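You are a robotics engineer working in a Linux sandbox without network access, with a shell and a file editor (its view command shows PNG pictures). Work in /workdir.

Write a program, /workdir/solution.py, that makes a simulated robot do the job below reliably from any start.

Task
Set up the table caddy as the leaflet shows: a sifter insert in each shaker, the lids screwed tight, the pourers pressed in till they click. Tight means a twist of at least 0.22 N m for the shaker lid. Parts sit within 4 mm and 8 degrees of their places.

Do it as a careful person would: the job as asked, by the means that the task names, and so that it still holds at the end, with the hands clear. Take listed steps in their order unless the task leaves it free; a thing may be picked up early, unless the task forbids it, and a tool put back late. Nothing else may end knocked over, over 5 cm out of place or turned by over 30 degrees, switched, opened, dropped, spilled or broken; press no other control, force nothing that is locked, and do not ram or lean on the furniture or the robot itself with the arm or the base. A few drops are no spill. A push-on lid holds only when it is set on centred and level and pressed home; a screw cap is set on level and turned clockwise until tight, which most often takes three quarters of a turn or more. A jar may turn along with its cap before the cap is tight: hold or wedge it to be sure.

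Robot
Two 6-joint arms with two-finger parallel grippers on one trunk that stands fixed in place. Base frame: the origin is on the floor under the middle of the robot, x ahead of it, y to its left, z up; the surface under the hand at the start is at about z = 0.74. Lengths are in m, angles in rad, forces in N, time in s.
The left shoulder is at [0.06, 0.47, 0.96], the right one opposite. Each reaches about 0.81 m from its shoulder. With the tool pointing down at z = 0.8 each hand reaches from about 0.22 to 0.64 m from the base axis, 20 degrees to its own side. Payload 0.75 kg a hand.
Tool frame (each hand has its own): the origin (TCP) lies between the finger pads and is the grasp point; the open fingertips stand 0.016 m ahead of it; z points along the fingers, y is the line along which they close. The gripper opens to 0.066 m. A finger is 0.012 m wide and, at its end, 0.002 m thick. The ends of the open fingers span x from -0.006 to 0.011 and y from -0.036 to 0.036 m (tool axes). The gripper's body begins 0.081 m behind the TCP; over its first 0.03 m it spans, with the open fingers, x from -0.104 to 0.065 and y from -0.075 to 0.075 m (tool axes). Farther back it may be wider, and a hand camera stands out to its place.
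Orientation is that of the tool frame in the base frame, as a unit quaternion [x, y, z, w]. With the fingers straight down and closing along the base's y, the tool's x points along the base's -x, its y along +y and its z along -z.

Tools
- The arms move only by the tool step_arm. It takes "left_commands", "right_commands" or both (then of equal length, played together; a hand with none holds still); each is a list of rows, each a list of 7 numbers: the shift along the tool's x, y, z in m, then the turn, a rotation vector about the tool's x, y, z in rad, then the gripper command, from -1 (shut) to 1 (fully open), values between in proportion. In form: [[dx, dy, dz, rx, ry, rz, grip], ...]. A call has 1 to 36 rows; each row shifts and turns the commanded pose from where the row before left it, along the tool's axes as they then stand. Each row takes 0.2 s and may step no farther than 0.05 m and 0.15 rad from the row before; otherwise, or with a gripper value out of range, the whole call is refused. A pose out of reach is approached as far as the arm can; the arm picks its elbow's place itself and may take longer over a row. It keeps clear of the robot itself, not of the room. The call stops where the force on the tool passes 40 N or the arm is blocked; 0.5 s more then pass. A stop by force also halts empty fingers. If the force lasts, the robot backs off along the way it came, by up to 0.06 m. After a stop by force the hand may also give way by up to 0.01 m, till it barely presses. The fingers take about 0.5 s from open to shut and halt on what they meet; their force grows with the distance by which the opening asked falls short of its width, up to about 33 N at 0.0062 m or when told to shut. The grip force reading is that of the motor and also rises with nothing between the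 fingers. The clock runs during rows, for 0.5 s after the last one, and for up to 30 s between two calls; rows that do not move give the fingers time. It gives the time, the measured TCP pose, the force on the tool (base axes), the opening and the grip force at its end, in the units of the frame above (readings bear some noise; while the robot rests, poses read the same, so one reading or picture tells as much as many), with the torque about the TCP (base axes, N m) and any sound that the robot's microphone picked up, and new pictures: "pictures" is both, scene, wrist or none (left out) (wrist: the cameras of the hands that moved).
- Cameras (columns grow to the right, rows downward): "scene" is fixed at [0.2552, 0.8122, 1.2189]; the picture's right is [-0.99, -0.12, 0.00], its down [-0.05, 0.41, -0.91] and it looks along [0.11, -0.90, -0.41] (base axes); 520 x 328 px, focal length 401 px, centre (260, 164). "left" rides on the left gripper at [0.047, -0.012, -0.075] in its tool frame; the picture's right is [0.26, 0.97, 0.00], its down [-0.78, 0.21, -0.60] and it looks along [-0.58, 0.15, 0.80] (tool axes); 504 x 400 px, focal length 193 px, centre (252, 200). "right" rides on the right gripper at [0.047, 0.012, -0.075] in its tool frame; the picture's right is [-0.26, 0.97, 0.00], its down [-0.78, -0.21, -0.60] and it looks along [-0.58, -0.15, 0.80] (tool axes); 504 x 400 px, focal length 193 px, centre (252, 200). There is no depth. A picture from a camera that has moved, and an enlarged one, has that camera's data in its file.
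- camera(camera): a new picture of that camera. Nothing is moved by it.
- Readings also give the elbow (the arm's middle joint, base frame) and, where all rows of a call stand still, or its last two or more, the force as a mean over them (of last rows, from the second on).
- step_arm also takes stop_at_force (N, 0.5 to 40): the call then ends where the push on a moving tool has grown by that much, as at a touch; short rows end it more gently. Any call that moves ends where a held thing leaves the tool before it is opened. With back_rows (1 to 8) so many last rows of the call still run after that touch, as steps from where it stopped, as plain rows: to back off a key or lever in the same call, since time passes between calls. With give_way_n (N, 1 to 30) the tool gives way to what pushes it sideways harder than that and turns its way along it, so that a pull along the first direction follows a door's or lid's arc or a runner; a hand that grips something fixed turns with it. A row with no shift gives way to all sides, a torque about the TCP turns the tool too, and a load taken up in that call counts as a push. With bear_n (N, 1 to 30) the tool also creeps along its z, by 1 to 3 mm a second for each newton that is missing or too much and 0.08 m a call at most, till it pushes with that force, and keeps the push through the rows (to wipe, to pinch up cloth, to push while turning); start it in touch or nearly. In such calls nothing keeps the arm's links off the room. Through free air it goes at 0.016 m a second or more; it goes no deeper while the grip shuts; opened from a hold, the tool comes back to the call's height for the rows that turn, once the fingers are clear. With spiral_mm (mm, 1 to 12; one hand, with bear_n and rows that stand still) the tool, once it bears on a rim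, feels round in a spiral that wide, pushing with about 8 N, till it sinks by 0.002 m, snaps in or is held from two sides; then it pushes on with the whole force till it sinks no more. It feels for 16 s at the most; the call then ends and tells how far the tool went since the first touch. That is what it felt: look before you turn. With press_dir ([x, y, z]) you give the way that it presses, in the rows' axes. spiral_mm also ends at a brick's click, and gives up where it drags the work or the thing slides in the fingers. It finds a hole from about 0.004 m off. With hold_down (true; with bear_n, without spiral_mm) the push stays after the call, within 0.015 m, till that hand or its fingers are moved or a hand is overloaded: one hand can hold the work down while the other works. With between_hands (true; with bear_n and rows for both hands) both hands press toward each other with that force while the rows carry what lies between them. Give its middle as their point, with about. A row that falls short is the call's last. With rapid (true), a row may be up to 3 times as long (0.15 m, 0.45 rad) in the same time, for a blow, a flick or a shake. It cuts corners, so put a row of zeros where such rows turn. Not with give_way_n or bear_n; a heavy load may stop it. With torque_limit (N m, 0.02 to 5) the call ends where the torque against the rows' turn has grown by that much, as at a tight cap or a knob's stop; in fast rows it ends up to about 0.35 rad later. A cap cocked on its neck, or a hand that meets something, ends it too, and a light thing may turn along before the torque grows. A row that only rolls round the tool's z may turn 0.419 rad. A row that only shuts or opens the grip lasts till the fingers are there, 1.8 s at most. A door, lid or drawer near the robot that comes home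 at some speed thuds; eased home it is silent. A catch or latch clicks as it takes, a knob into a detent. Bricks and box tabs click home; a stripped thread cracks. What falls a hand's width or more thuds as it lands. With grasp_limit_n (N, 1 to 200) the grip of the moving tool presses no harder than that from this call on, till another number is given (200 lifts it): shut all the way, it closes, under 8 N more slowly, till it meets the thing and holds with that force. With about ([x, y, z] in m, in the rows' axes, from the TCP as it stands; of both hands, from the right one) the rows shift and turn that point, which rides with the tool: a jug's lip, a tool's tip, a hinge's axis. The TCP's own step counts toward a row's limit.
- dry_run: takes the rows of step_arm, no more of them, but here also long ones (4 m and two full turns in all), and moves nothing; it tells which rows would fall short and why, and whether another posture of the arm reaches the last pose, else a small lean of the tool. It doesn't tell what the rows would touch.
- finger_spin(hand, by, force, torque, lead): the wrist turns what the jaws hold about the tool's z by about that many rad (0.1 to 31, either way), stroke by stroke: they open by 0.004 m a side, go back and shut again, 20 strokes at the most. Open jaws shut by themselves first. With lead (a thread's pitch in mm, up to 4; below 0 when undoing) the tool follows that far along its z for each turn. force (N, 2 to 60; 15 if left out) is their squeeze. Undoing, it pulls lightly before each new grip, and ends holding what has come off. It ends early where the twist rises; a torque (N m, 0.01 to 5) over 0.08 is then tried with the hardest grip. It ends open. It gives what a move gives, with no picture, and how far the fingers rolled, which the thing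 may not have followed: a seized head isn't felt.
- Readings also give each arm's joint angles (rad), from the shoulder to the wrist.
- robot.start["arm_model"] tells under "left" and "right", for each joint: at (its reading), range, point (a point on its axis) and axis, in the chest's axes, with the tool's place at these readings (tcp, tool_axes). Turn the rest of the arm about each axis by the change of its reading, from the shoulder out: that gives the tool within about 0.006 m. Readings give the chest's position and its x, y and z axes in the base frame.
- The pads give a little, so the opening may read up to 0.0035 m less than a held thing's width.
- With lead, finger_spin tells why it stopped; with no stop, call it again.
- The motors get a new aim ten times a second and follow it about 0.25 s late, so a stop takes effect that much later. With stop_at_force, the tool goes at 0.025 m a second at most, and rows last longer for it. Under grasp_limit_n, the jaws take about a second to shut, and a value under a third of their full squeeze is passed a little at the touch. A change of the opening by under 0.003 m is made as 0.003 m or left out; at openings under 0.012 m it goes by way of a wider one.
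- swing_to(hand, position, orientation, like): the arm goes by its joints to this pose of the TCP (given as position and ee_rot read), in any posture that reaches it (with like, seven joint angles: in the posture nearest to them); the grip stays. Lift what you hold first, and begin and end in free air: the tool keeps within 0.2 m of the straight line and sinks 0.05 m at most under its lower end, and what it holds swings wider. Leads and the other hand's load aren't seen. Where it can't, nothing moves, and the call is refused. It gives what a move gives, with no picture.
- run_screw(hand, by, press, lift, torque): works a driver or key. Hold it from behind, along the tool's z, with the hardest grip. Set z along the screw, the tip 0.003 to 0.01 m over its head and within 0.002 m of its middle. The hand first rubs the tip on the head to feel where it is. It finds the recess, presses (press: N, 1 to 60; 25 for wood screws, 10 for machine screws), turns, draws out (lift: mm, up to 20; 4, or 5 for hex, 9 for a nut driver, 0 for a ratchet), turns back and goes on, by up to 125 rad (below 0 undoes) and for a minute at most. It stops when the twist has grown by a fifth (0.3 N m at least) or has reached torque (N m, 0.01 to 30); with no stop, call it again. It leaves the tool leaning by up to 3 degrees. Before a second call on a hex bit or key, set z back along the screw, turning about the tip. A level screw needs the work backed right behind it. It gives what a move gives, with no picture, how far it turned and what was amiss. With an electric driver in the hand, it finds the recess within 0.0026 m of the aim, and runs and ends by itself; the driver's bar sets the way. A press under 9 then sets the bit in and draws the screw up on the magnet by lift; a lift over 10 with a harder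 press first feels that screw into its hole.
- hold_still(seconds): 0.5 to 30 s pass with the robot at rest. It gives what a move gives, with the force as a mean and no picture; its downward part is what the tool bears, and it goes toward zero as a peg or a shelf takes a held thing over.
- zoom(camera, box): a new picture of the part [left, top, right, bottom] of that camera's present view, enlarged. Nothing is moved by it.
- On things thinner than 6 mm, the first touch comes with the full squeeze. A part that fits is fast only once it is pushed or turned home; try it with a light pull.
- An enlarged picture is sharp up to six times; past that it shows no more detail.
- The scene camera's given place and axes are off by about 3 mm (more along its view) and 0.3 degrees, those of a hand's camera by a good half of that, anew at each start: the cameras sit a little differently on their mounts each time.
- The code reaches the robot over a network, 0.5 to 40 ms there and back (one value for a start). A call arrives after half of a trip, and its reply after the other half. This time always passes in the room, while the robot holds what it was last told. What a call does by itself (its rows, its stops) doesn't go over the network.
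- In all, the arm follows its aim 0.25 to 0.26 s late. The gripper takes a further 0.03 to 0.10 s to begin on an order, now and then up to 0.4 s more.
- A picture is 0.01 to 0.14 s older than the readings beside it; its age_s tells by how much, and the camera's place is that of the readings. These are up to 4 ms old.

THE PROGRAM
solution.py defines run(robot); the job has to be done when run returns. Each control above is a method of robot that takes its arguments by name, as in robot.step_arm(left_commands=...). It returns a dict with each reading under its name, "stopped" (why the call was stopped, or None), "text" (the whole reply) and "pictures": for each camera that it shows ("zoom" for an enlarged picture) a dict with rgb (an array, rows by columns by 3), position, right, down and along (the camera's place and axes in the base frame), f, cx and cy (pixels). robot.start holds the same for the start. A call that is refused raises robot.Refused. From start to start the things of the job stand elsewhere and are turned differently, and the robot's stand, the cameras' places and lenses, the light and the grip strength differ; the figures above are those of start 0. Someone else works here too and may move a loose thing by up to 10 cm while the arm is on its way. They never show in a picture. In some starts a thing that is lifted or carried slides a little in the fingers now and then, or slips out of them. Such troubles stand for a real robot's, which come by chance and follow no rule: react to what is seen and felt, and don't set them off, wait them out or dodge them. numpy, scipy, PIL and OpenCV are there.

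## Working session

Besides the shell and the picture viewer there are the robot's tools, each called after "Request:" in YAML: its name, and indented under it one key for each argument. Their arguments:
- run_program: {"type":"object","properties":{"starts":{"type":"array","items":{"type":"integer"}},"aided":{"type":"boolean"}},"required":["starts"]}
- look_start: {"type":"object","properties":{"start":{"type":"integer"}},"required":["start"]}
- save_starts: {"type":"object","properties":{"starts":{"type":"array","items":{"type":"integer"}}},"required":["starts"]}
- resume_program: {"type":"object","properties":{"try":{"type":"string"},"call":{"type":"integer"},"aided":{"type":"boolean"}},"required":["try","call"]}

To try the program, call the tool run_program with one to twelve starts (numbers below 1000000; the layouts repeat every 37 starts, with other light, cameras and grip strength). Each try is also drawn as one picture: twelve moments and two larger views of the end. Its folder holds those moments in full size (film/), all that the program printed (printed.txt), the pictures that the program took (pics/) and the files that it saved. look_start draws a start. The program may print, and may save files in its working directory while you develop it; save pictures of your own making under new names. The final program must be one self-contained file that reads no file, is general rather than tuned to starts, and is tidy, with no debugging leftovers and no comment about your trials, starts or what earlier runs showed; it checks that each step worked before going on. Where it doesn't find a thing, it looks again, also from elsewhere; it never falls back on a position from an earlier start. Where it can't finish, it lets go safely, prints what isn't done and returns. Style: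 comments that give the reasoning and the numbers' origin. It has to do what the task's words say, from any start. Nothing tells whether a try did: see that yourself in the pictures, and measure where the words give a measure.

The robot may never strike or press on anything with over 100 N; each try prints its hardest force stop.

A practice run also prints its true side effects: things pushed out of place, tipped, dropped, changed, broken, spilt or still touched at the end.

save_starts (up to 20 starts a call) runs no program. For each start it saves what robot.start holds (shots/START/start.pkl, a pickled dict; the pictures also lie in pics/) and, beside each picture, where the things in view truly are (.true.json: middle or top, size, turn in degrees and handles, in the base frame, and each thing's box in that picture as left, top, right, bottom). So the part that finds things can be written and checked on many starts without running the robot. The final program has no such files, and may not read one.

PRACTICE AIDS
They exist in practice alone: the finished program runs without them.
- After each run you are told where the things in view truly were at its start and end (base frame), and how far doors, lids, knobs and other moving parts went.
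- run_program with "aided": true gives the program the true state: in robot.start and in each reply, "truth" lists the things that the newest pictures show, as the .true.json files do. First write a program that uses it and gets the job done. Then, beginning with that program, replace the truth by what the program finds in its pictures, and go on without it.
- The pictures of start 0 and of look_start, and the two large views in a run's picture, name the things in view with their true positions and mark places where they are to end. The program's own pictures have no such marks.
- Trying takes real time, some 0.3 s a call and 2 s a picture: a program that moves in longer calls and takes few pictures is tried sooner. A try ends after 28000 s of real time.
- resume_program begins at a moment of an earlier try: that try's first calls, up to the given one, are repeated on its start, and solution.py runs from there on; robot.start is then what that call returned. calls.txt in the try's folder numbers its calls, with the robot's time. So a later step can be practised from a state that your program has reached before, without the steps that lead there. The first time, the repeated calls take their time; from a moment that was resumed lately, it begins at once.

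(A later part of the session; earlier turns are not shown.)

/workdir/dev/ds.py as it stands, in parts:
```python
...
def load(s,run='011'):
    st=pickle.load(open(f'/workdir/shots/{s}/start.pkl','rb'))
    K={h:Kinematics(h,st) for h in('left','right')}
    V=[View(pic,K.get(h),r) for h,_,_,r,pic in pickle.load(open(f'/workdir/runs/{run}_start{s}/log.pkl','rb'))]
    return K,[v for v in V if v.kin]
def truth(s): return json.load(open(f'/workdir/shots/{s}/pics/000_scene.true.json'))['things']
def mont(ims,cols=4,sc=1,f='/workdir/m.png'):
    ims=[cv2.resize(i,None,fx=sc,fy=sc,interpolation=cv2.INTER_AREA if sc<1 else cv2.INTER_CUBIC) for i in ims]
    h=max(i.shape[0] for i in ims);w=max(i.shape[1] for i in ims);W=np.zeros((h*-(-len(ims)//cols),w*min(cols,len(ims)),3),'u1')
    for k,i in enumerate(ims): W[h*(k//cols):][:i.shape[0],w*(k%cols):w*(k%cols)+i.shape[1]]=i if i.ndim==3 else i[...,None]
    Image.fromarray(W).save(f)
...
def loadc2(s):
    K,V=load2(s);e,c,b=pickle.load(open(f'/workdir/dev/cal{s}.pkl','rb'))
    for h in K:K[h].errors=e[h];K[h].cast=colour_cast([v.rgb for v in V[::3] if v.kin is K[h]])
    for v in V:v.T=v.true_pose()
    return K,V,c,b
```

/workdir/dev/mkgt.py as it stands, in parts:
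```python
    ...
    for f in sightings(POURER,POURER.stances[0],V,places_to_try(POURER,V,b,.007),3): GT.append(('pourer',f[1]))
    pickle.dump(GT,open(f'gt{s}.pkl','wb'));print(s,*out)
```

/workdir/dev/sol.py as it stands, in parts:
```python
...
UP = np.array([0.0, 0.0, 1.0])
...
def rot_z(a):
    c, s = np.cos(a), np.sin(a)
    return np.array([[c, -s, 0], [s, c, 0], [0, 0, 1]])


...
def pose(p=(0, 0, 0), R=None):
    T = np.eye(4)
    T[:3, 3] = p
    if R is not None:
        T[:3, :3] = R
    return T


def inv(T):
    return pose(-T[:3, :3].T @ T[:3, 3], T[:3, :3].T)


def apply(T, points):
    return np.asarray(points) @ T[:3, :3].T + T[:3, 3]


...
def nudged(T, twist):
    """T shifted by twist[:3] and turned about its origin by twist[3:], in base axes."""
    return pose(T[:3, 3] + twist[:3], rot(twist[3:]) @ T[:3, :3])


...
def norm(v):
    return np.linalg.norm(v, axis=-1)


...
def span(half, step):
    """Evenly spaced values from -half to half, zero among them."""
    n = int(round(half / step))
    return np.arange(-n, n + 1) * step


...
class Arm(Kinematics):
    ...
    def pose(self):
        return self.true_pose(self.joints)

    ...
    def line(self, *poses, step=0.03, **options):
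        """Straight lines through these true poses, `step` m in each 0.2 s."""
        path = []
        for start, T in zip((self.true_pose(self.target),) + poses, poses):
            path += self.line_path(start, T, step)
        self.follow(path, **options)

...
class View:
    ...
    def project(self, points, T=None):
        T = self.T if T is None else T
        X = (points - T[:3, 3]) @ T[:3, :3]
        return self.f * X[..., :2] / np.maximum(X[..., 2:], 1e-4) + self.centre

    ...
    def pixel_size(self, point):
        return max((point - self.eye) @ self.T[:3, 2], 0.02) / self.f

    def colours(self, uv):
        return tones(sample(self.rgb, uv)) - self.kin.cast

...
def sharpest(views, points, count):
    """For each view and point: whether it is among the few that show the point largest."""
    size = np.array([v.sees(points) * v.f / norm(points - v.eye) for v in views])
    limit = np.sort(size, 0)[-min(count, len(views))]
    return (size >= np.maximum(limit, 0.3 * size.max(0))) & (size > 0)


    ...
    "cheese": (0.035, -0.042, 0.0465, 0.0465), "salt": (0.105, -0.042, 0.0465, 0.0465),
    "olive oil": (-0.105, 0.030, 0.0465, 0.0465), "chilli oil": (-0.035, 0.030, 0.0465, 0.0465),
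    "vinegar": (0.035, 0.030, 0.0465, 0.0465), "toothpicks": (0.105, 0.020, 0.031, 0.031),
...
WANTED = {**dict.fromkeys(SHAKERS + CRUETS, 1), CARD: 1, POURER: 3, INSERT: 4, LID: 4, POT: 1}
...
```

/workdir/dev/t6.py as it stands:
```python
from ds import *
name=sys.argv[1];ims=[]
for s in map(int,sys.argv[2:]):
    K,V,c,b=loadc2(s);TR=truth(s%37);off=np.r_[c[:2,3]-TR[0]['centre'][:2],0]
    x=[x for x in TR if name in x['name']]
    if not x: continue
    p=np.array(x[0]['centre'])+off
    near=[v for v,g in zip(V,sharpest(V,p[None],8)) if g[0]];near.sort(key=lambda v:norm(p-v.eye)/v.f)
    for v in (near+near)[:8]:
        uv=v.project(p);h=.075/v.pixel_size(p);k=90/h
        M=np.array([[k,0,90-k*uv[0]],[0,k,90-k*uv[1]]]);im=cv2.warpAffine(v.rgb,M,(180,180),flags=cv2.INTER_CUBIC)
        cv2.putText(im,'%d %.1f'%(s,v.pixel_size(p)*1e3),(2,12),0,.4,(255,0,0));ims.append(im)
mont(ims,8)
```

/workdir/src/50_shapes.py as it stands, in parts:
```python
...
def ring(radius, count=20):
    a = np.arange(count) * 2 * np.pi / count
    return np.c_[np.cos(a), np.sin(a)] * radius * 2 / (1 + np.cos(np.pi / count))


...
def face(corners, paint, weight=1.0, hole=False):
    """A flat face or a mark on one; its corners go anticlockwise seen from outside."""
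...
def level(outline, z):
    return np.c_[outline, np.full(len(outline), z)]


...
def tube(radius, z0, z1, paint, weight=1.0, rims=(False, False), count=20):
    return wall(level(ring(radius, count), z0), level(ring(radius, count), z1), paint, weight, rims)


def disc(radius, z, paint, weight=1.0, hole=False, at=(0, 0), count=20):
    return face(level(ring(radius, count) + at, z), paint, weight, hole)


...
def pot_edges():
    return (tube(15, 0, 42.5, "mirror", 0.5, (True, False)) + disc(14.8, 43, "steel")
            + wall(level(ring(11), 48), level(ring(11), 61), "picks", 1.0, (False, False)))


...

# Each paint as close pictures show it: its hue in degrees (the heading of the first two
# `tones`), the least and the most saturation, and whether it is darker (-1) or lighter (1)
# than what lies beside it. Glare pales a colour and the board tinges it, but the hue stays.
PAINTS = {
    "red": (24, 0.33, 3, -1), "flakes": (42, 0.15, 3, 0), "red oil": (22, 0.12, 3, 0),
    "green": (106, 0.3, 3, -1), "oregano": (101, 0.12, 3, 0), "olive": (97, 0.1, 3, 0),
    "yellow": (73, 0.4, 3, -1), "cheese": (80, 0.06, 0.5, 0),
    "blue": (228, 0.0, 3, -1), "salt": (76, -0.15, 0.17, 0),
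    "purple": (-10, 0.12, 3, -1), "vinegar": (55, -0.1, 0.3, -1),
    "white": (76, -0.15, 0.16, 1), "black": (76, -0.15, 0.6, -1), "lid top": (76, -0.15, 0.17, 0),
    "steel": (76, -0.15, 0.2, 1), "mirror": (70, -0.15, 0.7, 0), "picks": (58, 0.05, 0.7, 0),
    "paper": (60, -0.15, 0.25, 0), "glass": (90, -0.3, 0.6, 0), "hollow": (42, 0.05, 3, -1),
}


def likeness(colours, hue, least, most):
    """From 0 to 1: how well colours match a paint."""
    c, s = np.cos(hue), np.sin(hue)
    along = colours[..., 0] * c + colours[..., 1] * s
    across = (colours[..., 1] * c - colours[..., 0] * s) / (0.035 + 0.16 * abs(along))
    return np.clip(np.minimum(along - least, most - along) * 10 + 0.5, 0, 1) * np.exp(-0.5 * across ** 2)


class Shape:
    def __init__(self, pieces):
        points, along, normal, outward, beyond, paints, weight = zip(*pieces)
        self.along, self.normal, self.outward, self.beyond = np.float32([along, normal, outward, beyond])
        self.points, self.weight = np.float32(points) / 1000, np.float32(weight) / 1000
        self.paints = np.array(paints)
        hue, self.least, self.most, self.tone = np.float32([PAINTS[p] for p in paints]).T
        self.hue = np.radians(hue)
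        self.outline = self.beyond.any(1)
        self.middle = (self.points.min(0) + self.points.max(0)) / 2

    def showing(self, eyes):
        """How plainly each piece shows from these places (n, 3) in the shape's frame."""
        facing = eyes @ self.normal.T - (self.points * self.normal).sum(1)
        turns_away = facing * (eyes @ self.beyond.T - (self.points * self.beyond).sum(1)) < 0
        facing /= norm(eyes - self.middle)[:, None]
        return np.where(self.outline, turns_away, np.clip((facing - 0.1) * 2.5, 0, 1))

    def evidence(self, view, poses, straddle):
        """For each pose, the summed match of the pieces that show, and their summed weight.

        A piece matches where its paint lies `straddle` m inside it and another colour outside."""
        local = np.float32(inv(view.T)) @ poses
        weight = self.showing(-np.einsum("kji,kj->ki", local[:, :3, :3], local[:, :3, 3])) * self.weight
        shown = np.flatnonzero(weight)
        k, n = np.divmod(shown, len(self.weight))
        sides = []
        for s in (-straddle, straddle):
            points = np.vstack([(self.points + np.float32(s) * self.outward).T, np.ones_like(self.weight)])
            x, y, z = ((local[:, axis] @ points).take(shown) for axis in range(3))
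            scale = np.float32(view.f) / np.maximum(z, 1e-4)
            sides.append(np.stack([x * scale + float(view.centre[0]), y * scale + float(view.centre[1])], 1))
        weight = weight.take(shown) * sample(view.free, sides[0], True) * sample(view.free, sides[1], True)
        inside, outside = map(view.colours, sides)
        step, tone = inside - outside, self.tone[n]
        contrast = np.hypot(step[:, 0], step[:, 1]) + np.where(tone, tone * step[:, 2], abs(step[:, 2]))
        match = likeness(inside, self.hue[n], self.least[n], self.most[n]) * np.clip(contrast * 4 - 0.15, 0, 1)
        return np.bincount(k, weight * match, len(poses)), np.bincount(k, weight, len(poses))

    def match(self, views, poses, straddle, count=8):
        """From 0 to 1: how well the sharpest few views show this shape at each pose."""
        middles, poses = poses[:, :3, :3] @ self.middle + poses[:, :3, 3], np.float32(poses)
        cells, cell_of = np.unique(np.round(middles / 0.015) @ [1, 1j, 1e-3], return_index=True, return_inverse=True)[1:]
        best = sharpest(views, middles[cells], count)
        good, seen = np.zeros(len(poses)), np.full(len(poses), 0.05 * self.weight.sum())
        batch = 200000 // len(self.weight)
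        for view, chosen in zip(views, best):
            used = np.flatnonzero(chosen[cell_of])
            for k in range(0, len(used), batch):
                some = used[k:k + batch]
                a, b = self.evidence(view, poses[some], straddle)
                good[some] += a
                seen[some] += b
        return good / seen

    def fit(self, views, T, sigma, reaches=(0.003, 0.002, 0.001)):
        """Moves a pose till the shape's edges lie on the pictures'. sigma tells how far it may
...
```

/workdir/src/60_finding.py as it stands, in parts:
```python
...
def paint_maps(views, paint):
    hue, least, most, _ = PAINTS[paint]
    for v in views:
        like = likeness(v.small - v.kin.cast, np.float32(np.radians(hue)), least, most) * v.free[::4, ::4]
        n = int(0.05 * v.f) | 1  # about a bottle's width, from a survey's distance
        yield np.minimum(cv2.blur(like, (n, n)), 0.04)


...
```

View /workdir/m.png

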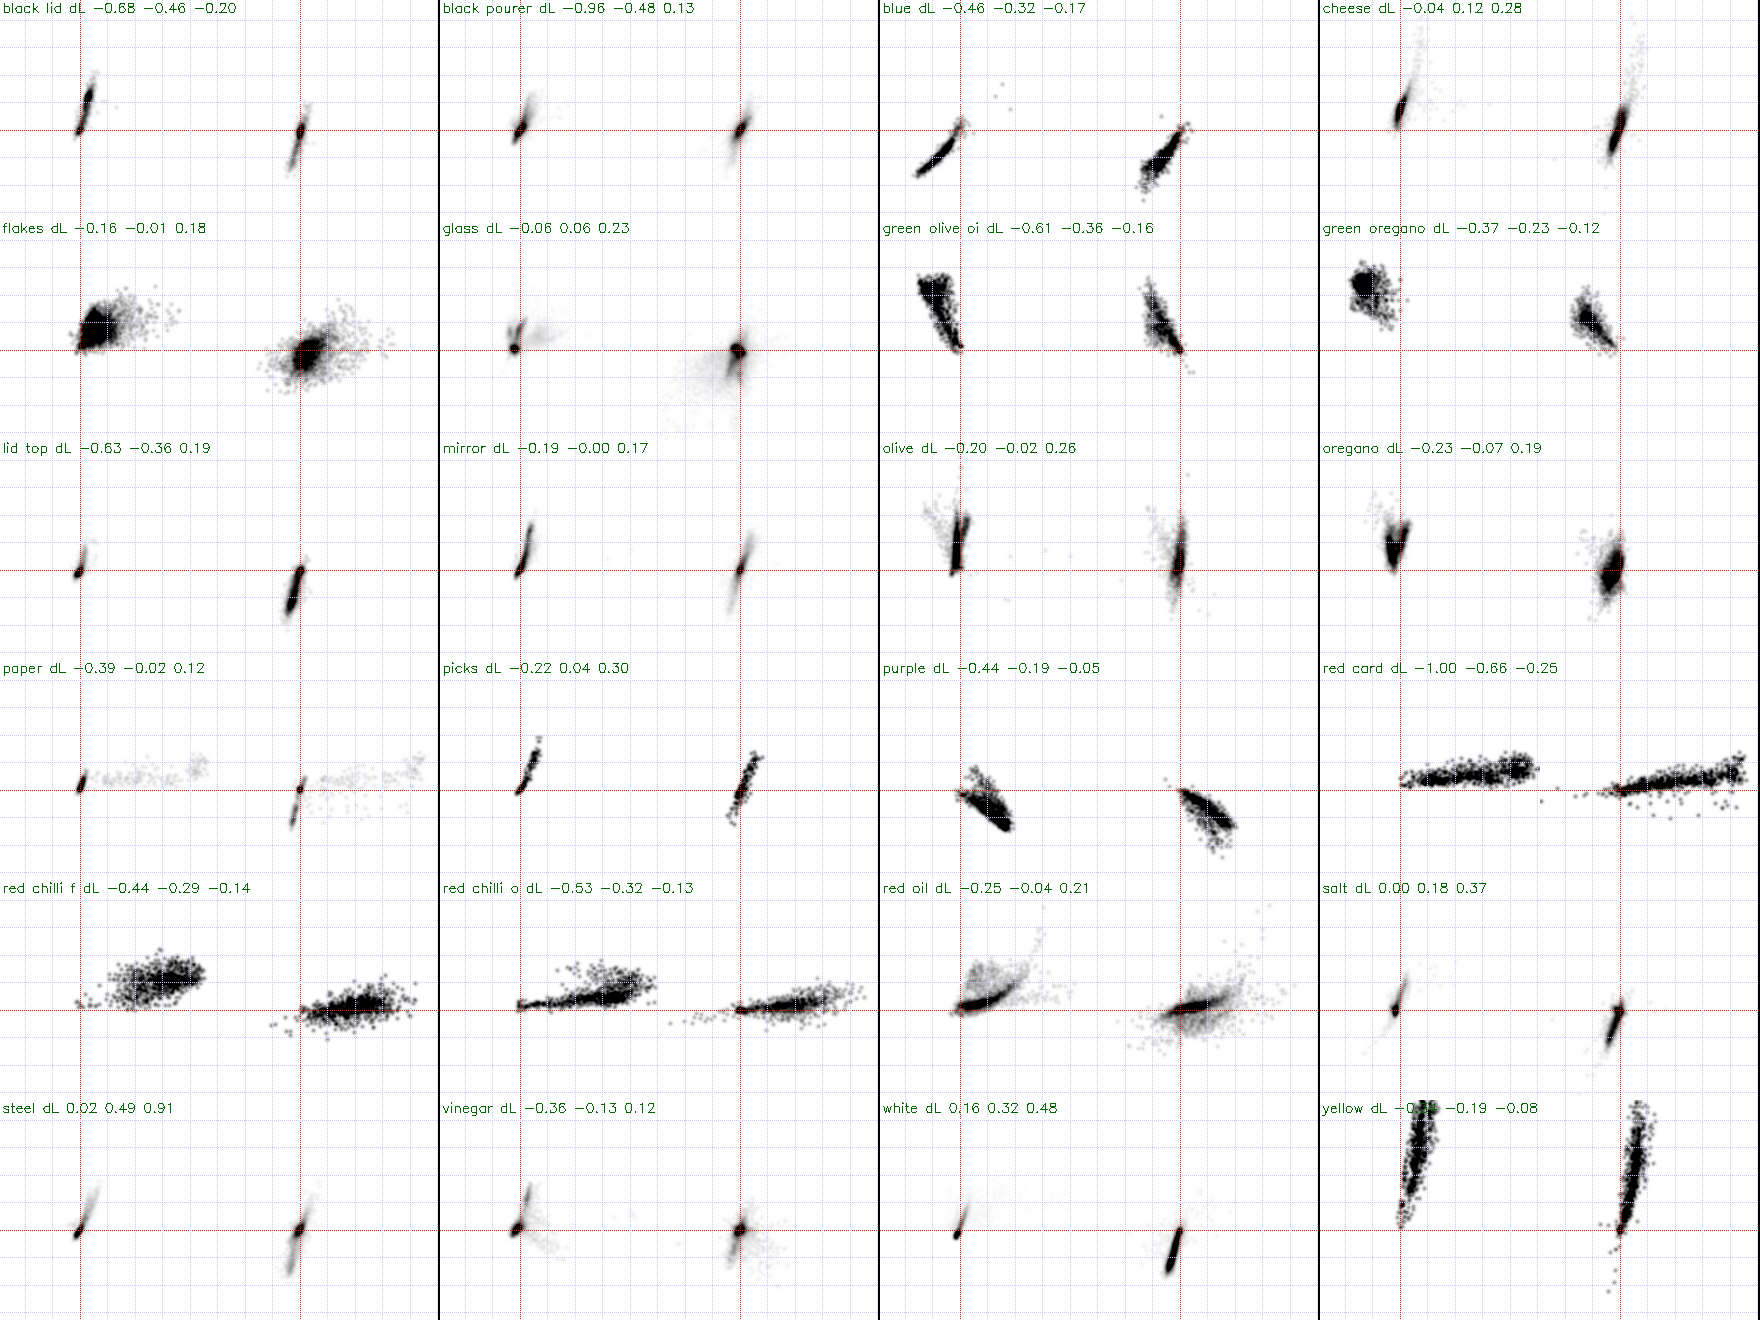

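```bash
cd /workdir/dev; python3 t6.py toothpick 40 45 57 62 64 65
```

```text
(no output)
```

View /workdir/m.png

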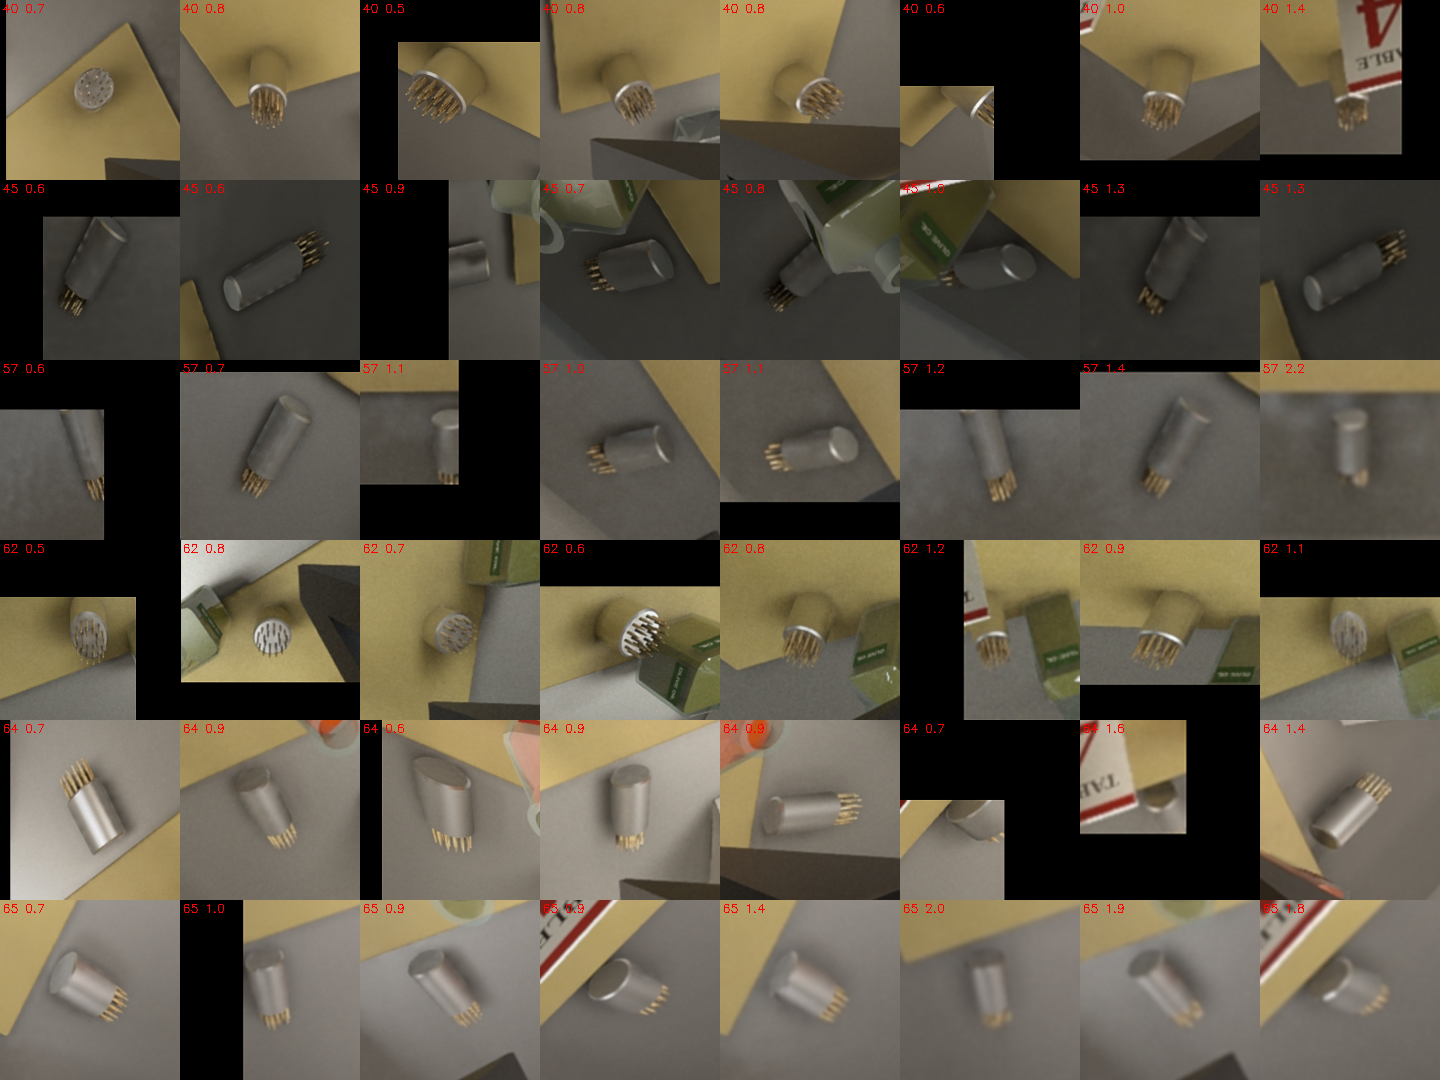

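```bash
cd /workdir/dev; python3 - <<'F'
from ds import *
for s in range(37):
    print(s,*['%s(%.2f,%.2f,%.3f)%d'%(x['name'].split()[0][:4]+x['name'].split()[-1][:3],*x['centre'],x['tilt']) for x in truth(s) if x['tilt']>4], 'caddy(%.2f,%.2f)%d'%(*truth(s)[0]['centre'][:2],truth(s)[0]['yaw']))
F
```

```text
0 chilcru(0.56,-0.60,0.762)90 tootpot(0.51,-0.27,0.787)31 shaklid(0.28,-0.03,0.760)31 caddy(0.47,-0.07)-90
1 shaklid(0.31,0.43,0.759)27 caddy(0.35,-0.02)-96
2 saltsha(0.65,0.26,0.762)90 caddy(0.45,0.03)-5
3 siftins(0.69,0.26,0.754)50 olivcru(0.47,-0.55,0.768)90 vinecru(0.80,-0.31,0.762)90 caddy(0.56,-0.01)-89
4 siftins(0.28,0.29,0.754)44 chilcru(0.70,-0.23,0.762)90 caddy(0.47,-0.02)-90
5 shaklid(0.28,-0.06,0.761)33 caddy(0.47,-0.12)-90
6 hardsha(0.67,0.30,0.768)90 caddy(0.50,-0.03)92
7 saltsha(0.76,0.26,0.762)90 chilcru(0.69,-0.55,0.768)90 caddy(0.50,-0.01)2
8 saltsha(0.72,0.39,0.762)90 chilcru(0.44,-0.54,0.768)90 tootpot(0.63,-0.51,0.755)90 caddy(0.48,-0.08)13
9 siftins(0.61,0.19,0.754)45 saltsha(0.67,0.25,0.762)90 chilcru(0.69,-0.37,0.762)90 caddy(0.47,-0.07)-90
10 caddy(0.53,-0.07)-90
11 siftins(0.28,0.32,0.754)49 tootpot(0.46,-0.56,0.755)90 caddy(0.42,-0.07)-160
12 shaklid(0.38,0.18,0.761)34 caddy(0.51,-0.09)-5
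13 shaklid(0.33,0.03,0.761)33 caddy(0.53,-0.04)-90
14 siftins(0.61,0.23,0.754)48 olivcru(0.59,-0.67,0.762)90 caddy(0.47,-0.12)-90
15 olivcru(0.70,-0.33,0.762)90 shaklid(0.62,0.28,0.759)28 caddy(0.47,-0.02)-90
16 siftins(0.27,0.15,0.753)39 chilcru(0.71,-0.27,0.762)90 caddy(0.49,-0.04)100
17 siftins(0.61,0.37,0.754)46 shaklid(0.28,0.05,0.761)33 caddy(0.47,-0.03)92
18 siftins(0.28,0.16,0.754)47 caddy(0.47,-0.12)-90
19 shaklid(0.28,-0.04,0.761)34 caddy(0.47,-0.02)-90
20 vinecru(0.66,-0.56,0.762)90 tootpot(0.44,-0.51,0.755)90 caddy(0.44,-0.05)0
21 hardsha(0.68,0.32,0.762)90 caddy(0.47,-0.02)-90
22 siftins(0.62,0.28,0.753)40 chilcru(0.58,-0.56,0.762)90 caddy(0.46,-0.05)89
23 siftins(0.33,0.29,0.755)54 caddy(0.53,-0.02)-90
24 olivcru(0.44,-0.57,0.762)90 vinecru(0.75,-0.37,0.762)90 caddy(0.53,-0.02)-90
25 hardsha(0.67,0.37,0.768)90 vinecru(0.53,-0.56,0.762)90 shaklid(0.27,0.17,0.759)28 caddy(0.45,-0.03)178
26 hardsha(0.66,0.27,0.762)90 siftins(0.28,0.15,0.754)49 caddy(0.47,-0.02)-90
27 olivcru(0.48,-0.60,0.768)90 tootpot(0.70,-0.40,0.755)90 shaklid(0.32,0.21,0.759)27 caddy(0.53,-0.07)-90
28 chilcru(0.76,-0.36,0.762)90 vinecru(0.56,-0.66,0.762)90 tootpot(0.70,-0.50,0.755)90 caddy(0.53,-0.12)-90
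29 vinecru(0.70,-0.34,0.762)90 caddy(0.44,-0.03)-160
30 shaklid(0.27,0.27,0.759)27 caddy(0.47,-0.07)-90
31 hardsha(0.68,0.14,0.762)90 olivcru(0.70,-0.51,0.762)90 caddy(0.47,-0.12)-90
32 caddy(0.47,-0.02)-90
33 shaklid(0.37,-0.13,0.759)27 caddy(0.57,-0.02)-90
34 hardsha(0.66,0.30,0.762)90 chilcru(0.70,-0.43,0.762)90 caddy(0.47,-0.02)-90
35 vinecru(0.70,-0.32,0.762)90 tootpot(0.53,-0.24,0.769)90 caddy(0.47,-0.02)-90
36 siftins(0.61,0.33,0.754)44 siftins(0.61,0.40,0.754)45 olivcru(0.37,-0.56,0.762)90 chilcru(0.71,-0.50,0.762)90 caddy(0.47,-0.02)-90
```

```bash
cd /workdir; python3 - <<'F'
s=open('src/50_shapes.py').read()
a=s.index('# Each paint as');b=s.index('class Shape')
s=s[:a]+'''# Each paint as close pictures show it: its hue in degrees (the heading of the first two
# `tones`), how widely that strays, the least and the most saturation, and whether it is darker
# (-1) or lighter (1) than what lies beside it. Glare pales a colour and the board tinges it.
PAINTS = {
    "red": (19, 0.2, 0.3, 3, -1), "flakes": (48, 0.25, 0.15, 3, 0), "red oil": (25, 0.3, 0.08, 3, 0),
    "green": (110, 0.16, 0.25, 3, -1), "oregano": (101, 0.16, 0.1, 3, 0), "olive": (90, 0.1, 0.08, 3, 0),
    "yellow": (77, 0.1, 0.42, 3, -1), "cheese": (80, 0.16, 0.06, 0.5, 0),
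    "blue": (228, 0.16, 0.12, 3, -1), "salt": (76, 0.16, -0.15, 0.17, 0),
    "purple": (-27, 0.3, 0.12, 3, -1), "vinegar": (70, 0.16, -0.1, 0.4, 0),
    "white": (76, 0.16, -0.15, 0.16, 1), "black": (76, 0.16, -0.15, 0.6, -1),
    "lid top": (76, 0.16, -0.15, 0.17, 0), "steel": (70, 0.16, -0.15, 0.2, 1),
    "mirror": (70, 0.16, -0.15, 0.7, 0), "picks": (66, 0.1, 0.1, 0.7, 0),
    "paper": (65, 0.16, -0.15, 0.25, 0), "glass": (90, 0.16, -0.3, 0.6, 0),
}


def paint_table(paints):
    hue, *rest = np.float32([PAINTS[p] for p in paints]).T
    return np.array([np.cos(np.radians(hue)), np.sin(np.radians(hue)), *rest])


def likeness(colours, c, s, strays, least, most):
    """From 0 to 1: how well colours match a paint, whose hue has this cosine and sine."""
    along = colours[..., 0] * c + colours[..., 1] * s
    across = (colours[..., 1] * c - colours[..., 0] * s) / (0.035 + strays * abs(along))
    return np.clip(np.minimum(along - least, most - along) * 10 + 0.5, 0, 1) * np.exp(-0.5 * across ** 2)


'''+s[b:]
s=s.replace('''        hue, self.least, self.most, self.tone = np.float32([PAINTS[p] for p in paints]).T
        self.hue = np.radians(hue)
''','''        self.looks, self.tone = np.split(paint_table(paints), [5])
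        self.tone = self.tone[0]
''')
s=s.replace('likeness(inside, self.hue[n], self.least[n], self.most[n])','likeness(inside, *self.looks.take(n, 1))')
s=s.replace('0.05 * self.weight.sum()','0.15 * self.weight.sum()')
s=s.replace('''(tube(15, 0, 42.5, "mirror", 0.5, (True, False)) + disc(14.8, 43, "steel")
''','''(tube(15, 0, 42.5, "mirror", 0.5, (True, False)) + disc(14.8, 43, "steel")
            + face(level(ring(14.8), 0)[::-1], "mirror")
''')
open('src/50_shapes.py','w').write(s)
s=open('src/60_finding.py').read()
s=s.replace('''    hue, least, most, _ = PAINTS[paint]
''','').replace('np.float32(np.radians(hue)), least, most','*paint_table([paint])[:5]')
open('src/60_finding.py','w').write(s)
F
cd dev; cat > viz.py <<'F'
from ds import *
def crop(v,p,r,n=180,shape=None,T=None,col=(255,0,255)):
    uv=v.project(p);k=n/2/(r/v.pixel_size(p))
    M=np.array([[k,0,n/2-k*uv[0]],[0,k,n/2-k*uv[1]]]);im=cv2.warpAffine(v.rgb,M,(n,n),flags=cv2.INTER_CUBIC)
    if shape is not None:
        w=shape.showing(apply(inv(T),v.eye)[None])[0]>.2
        A,B=(v.project(apply(T,shape.points[w]+s*shape.along[w]))*k+M[:,2] for s in(-.0012,.0012))
        for a,b in zip(A,B): cv2.line(im,tuple(np.clip(a*8,-9e3,9e3).astype(int)),tuple(np.clip(b*8,-9e3,9e3).astype(int)),col,1,cv2.LINE_AA,3)
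    return im
def best(V,p,n=8):
    near=[v for v,g in zip(V,sharpest(V,p[None],n)) if g[0]];near.sort(key=lambda v:norm(p-v.eye)/v.f);return near
KN={k.name:k for k in WANTED}
F
cat > t8.py <<'F'
from viz import *
ims=[]
for s,name in [(45,'chilli oil'),(40,'olive oil'),(64,'olive oil'),(62,'cheese'),(65,'vinegar')]:
    K,V,c,b=loadc2(s);T=dict(pickle.load(open(f'gt{s}.pkl','rb')))[name];kind=KN[name];p=apply(T,kind.middle);near=best(V,p)
    P=np.array([nudged(T@pose(kind.middle)@pose(R=rot_z(r)),np.r_[0,0,0,np.cross(UP,T[:3,2])*t])@pose(-kind.middle) for t in span(.3,.05) for r in span(.75,.15)])
    m=kind.shape.match(near,P,.003);T=P[m.argmax()];T=kind.shape.fit(near,T,[.003,.003,.003,.1,.1,.1]);print(s,m.max(),kind.shape.match(near,T[None],.002),T[2],apply(T,kind.middle))
    ims+=[crop(v,p,.075,260,kind.shape,T) for v in (near*2)[:6]]
mont(ims,6)
F
python3 t8.py
```

```text
45 0.6455134092034518 [0.564] [-0.675  0.736  0.044  0.768] [ 0.437 -0.544  0.771]
40 0.5291295178683983 [0.511] [-0.71  -0.704  0.032  0.766] [ 0.474 -0.555  0.768]
64 0.4657181114846031 [0.456] [-0.724  0.689  0.042  0.767] [ 0.492 -0.6    0.769]
62 0.6866371039724427 [0.754] [-0.712  0.7    0.056  0.768] [0.672 0.372 0.771]
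65 0.5758084372160888 [0.497] [-0.998 -0.037  0.055  0.763] [ 0.553 -0.658  0.767]
```

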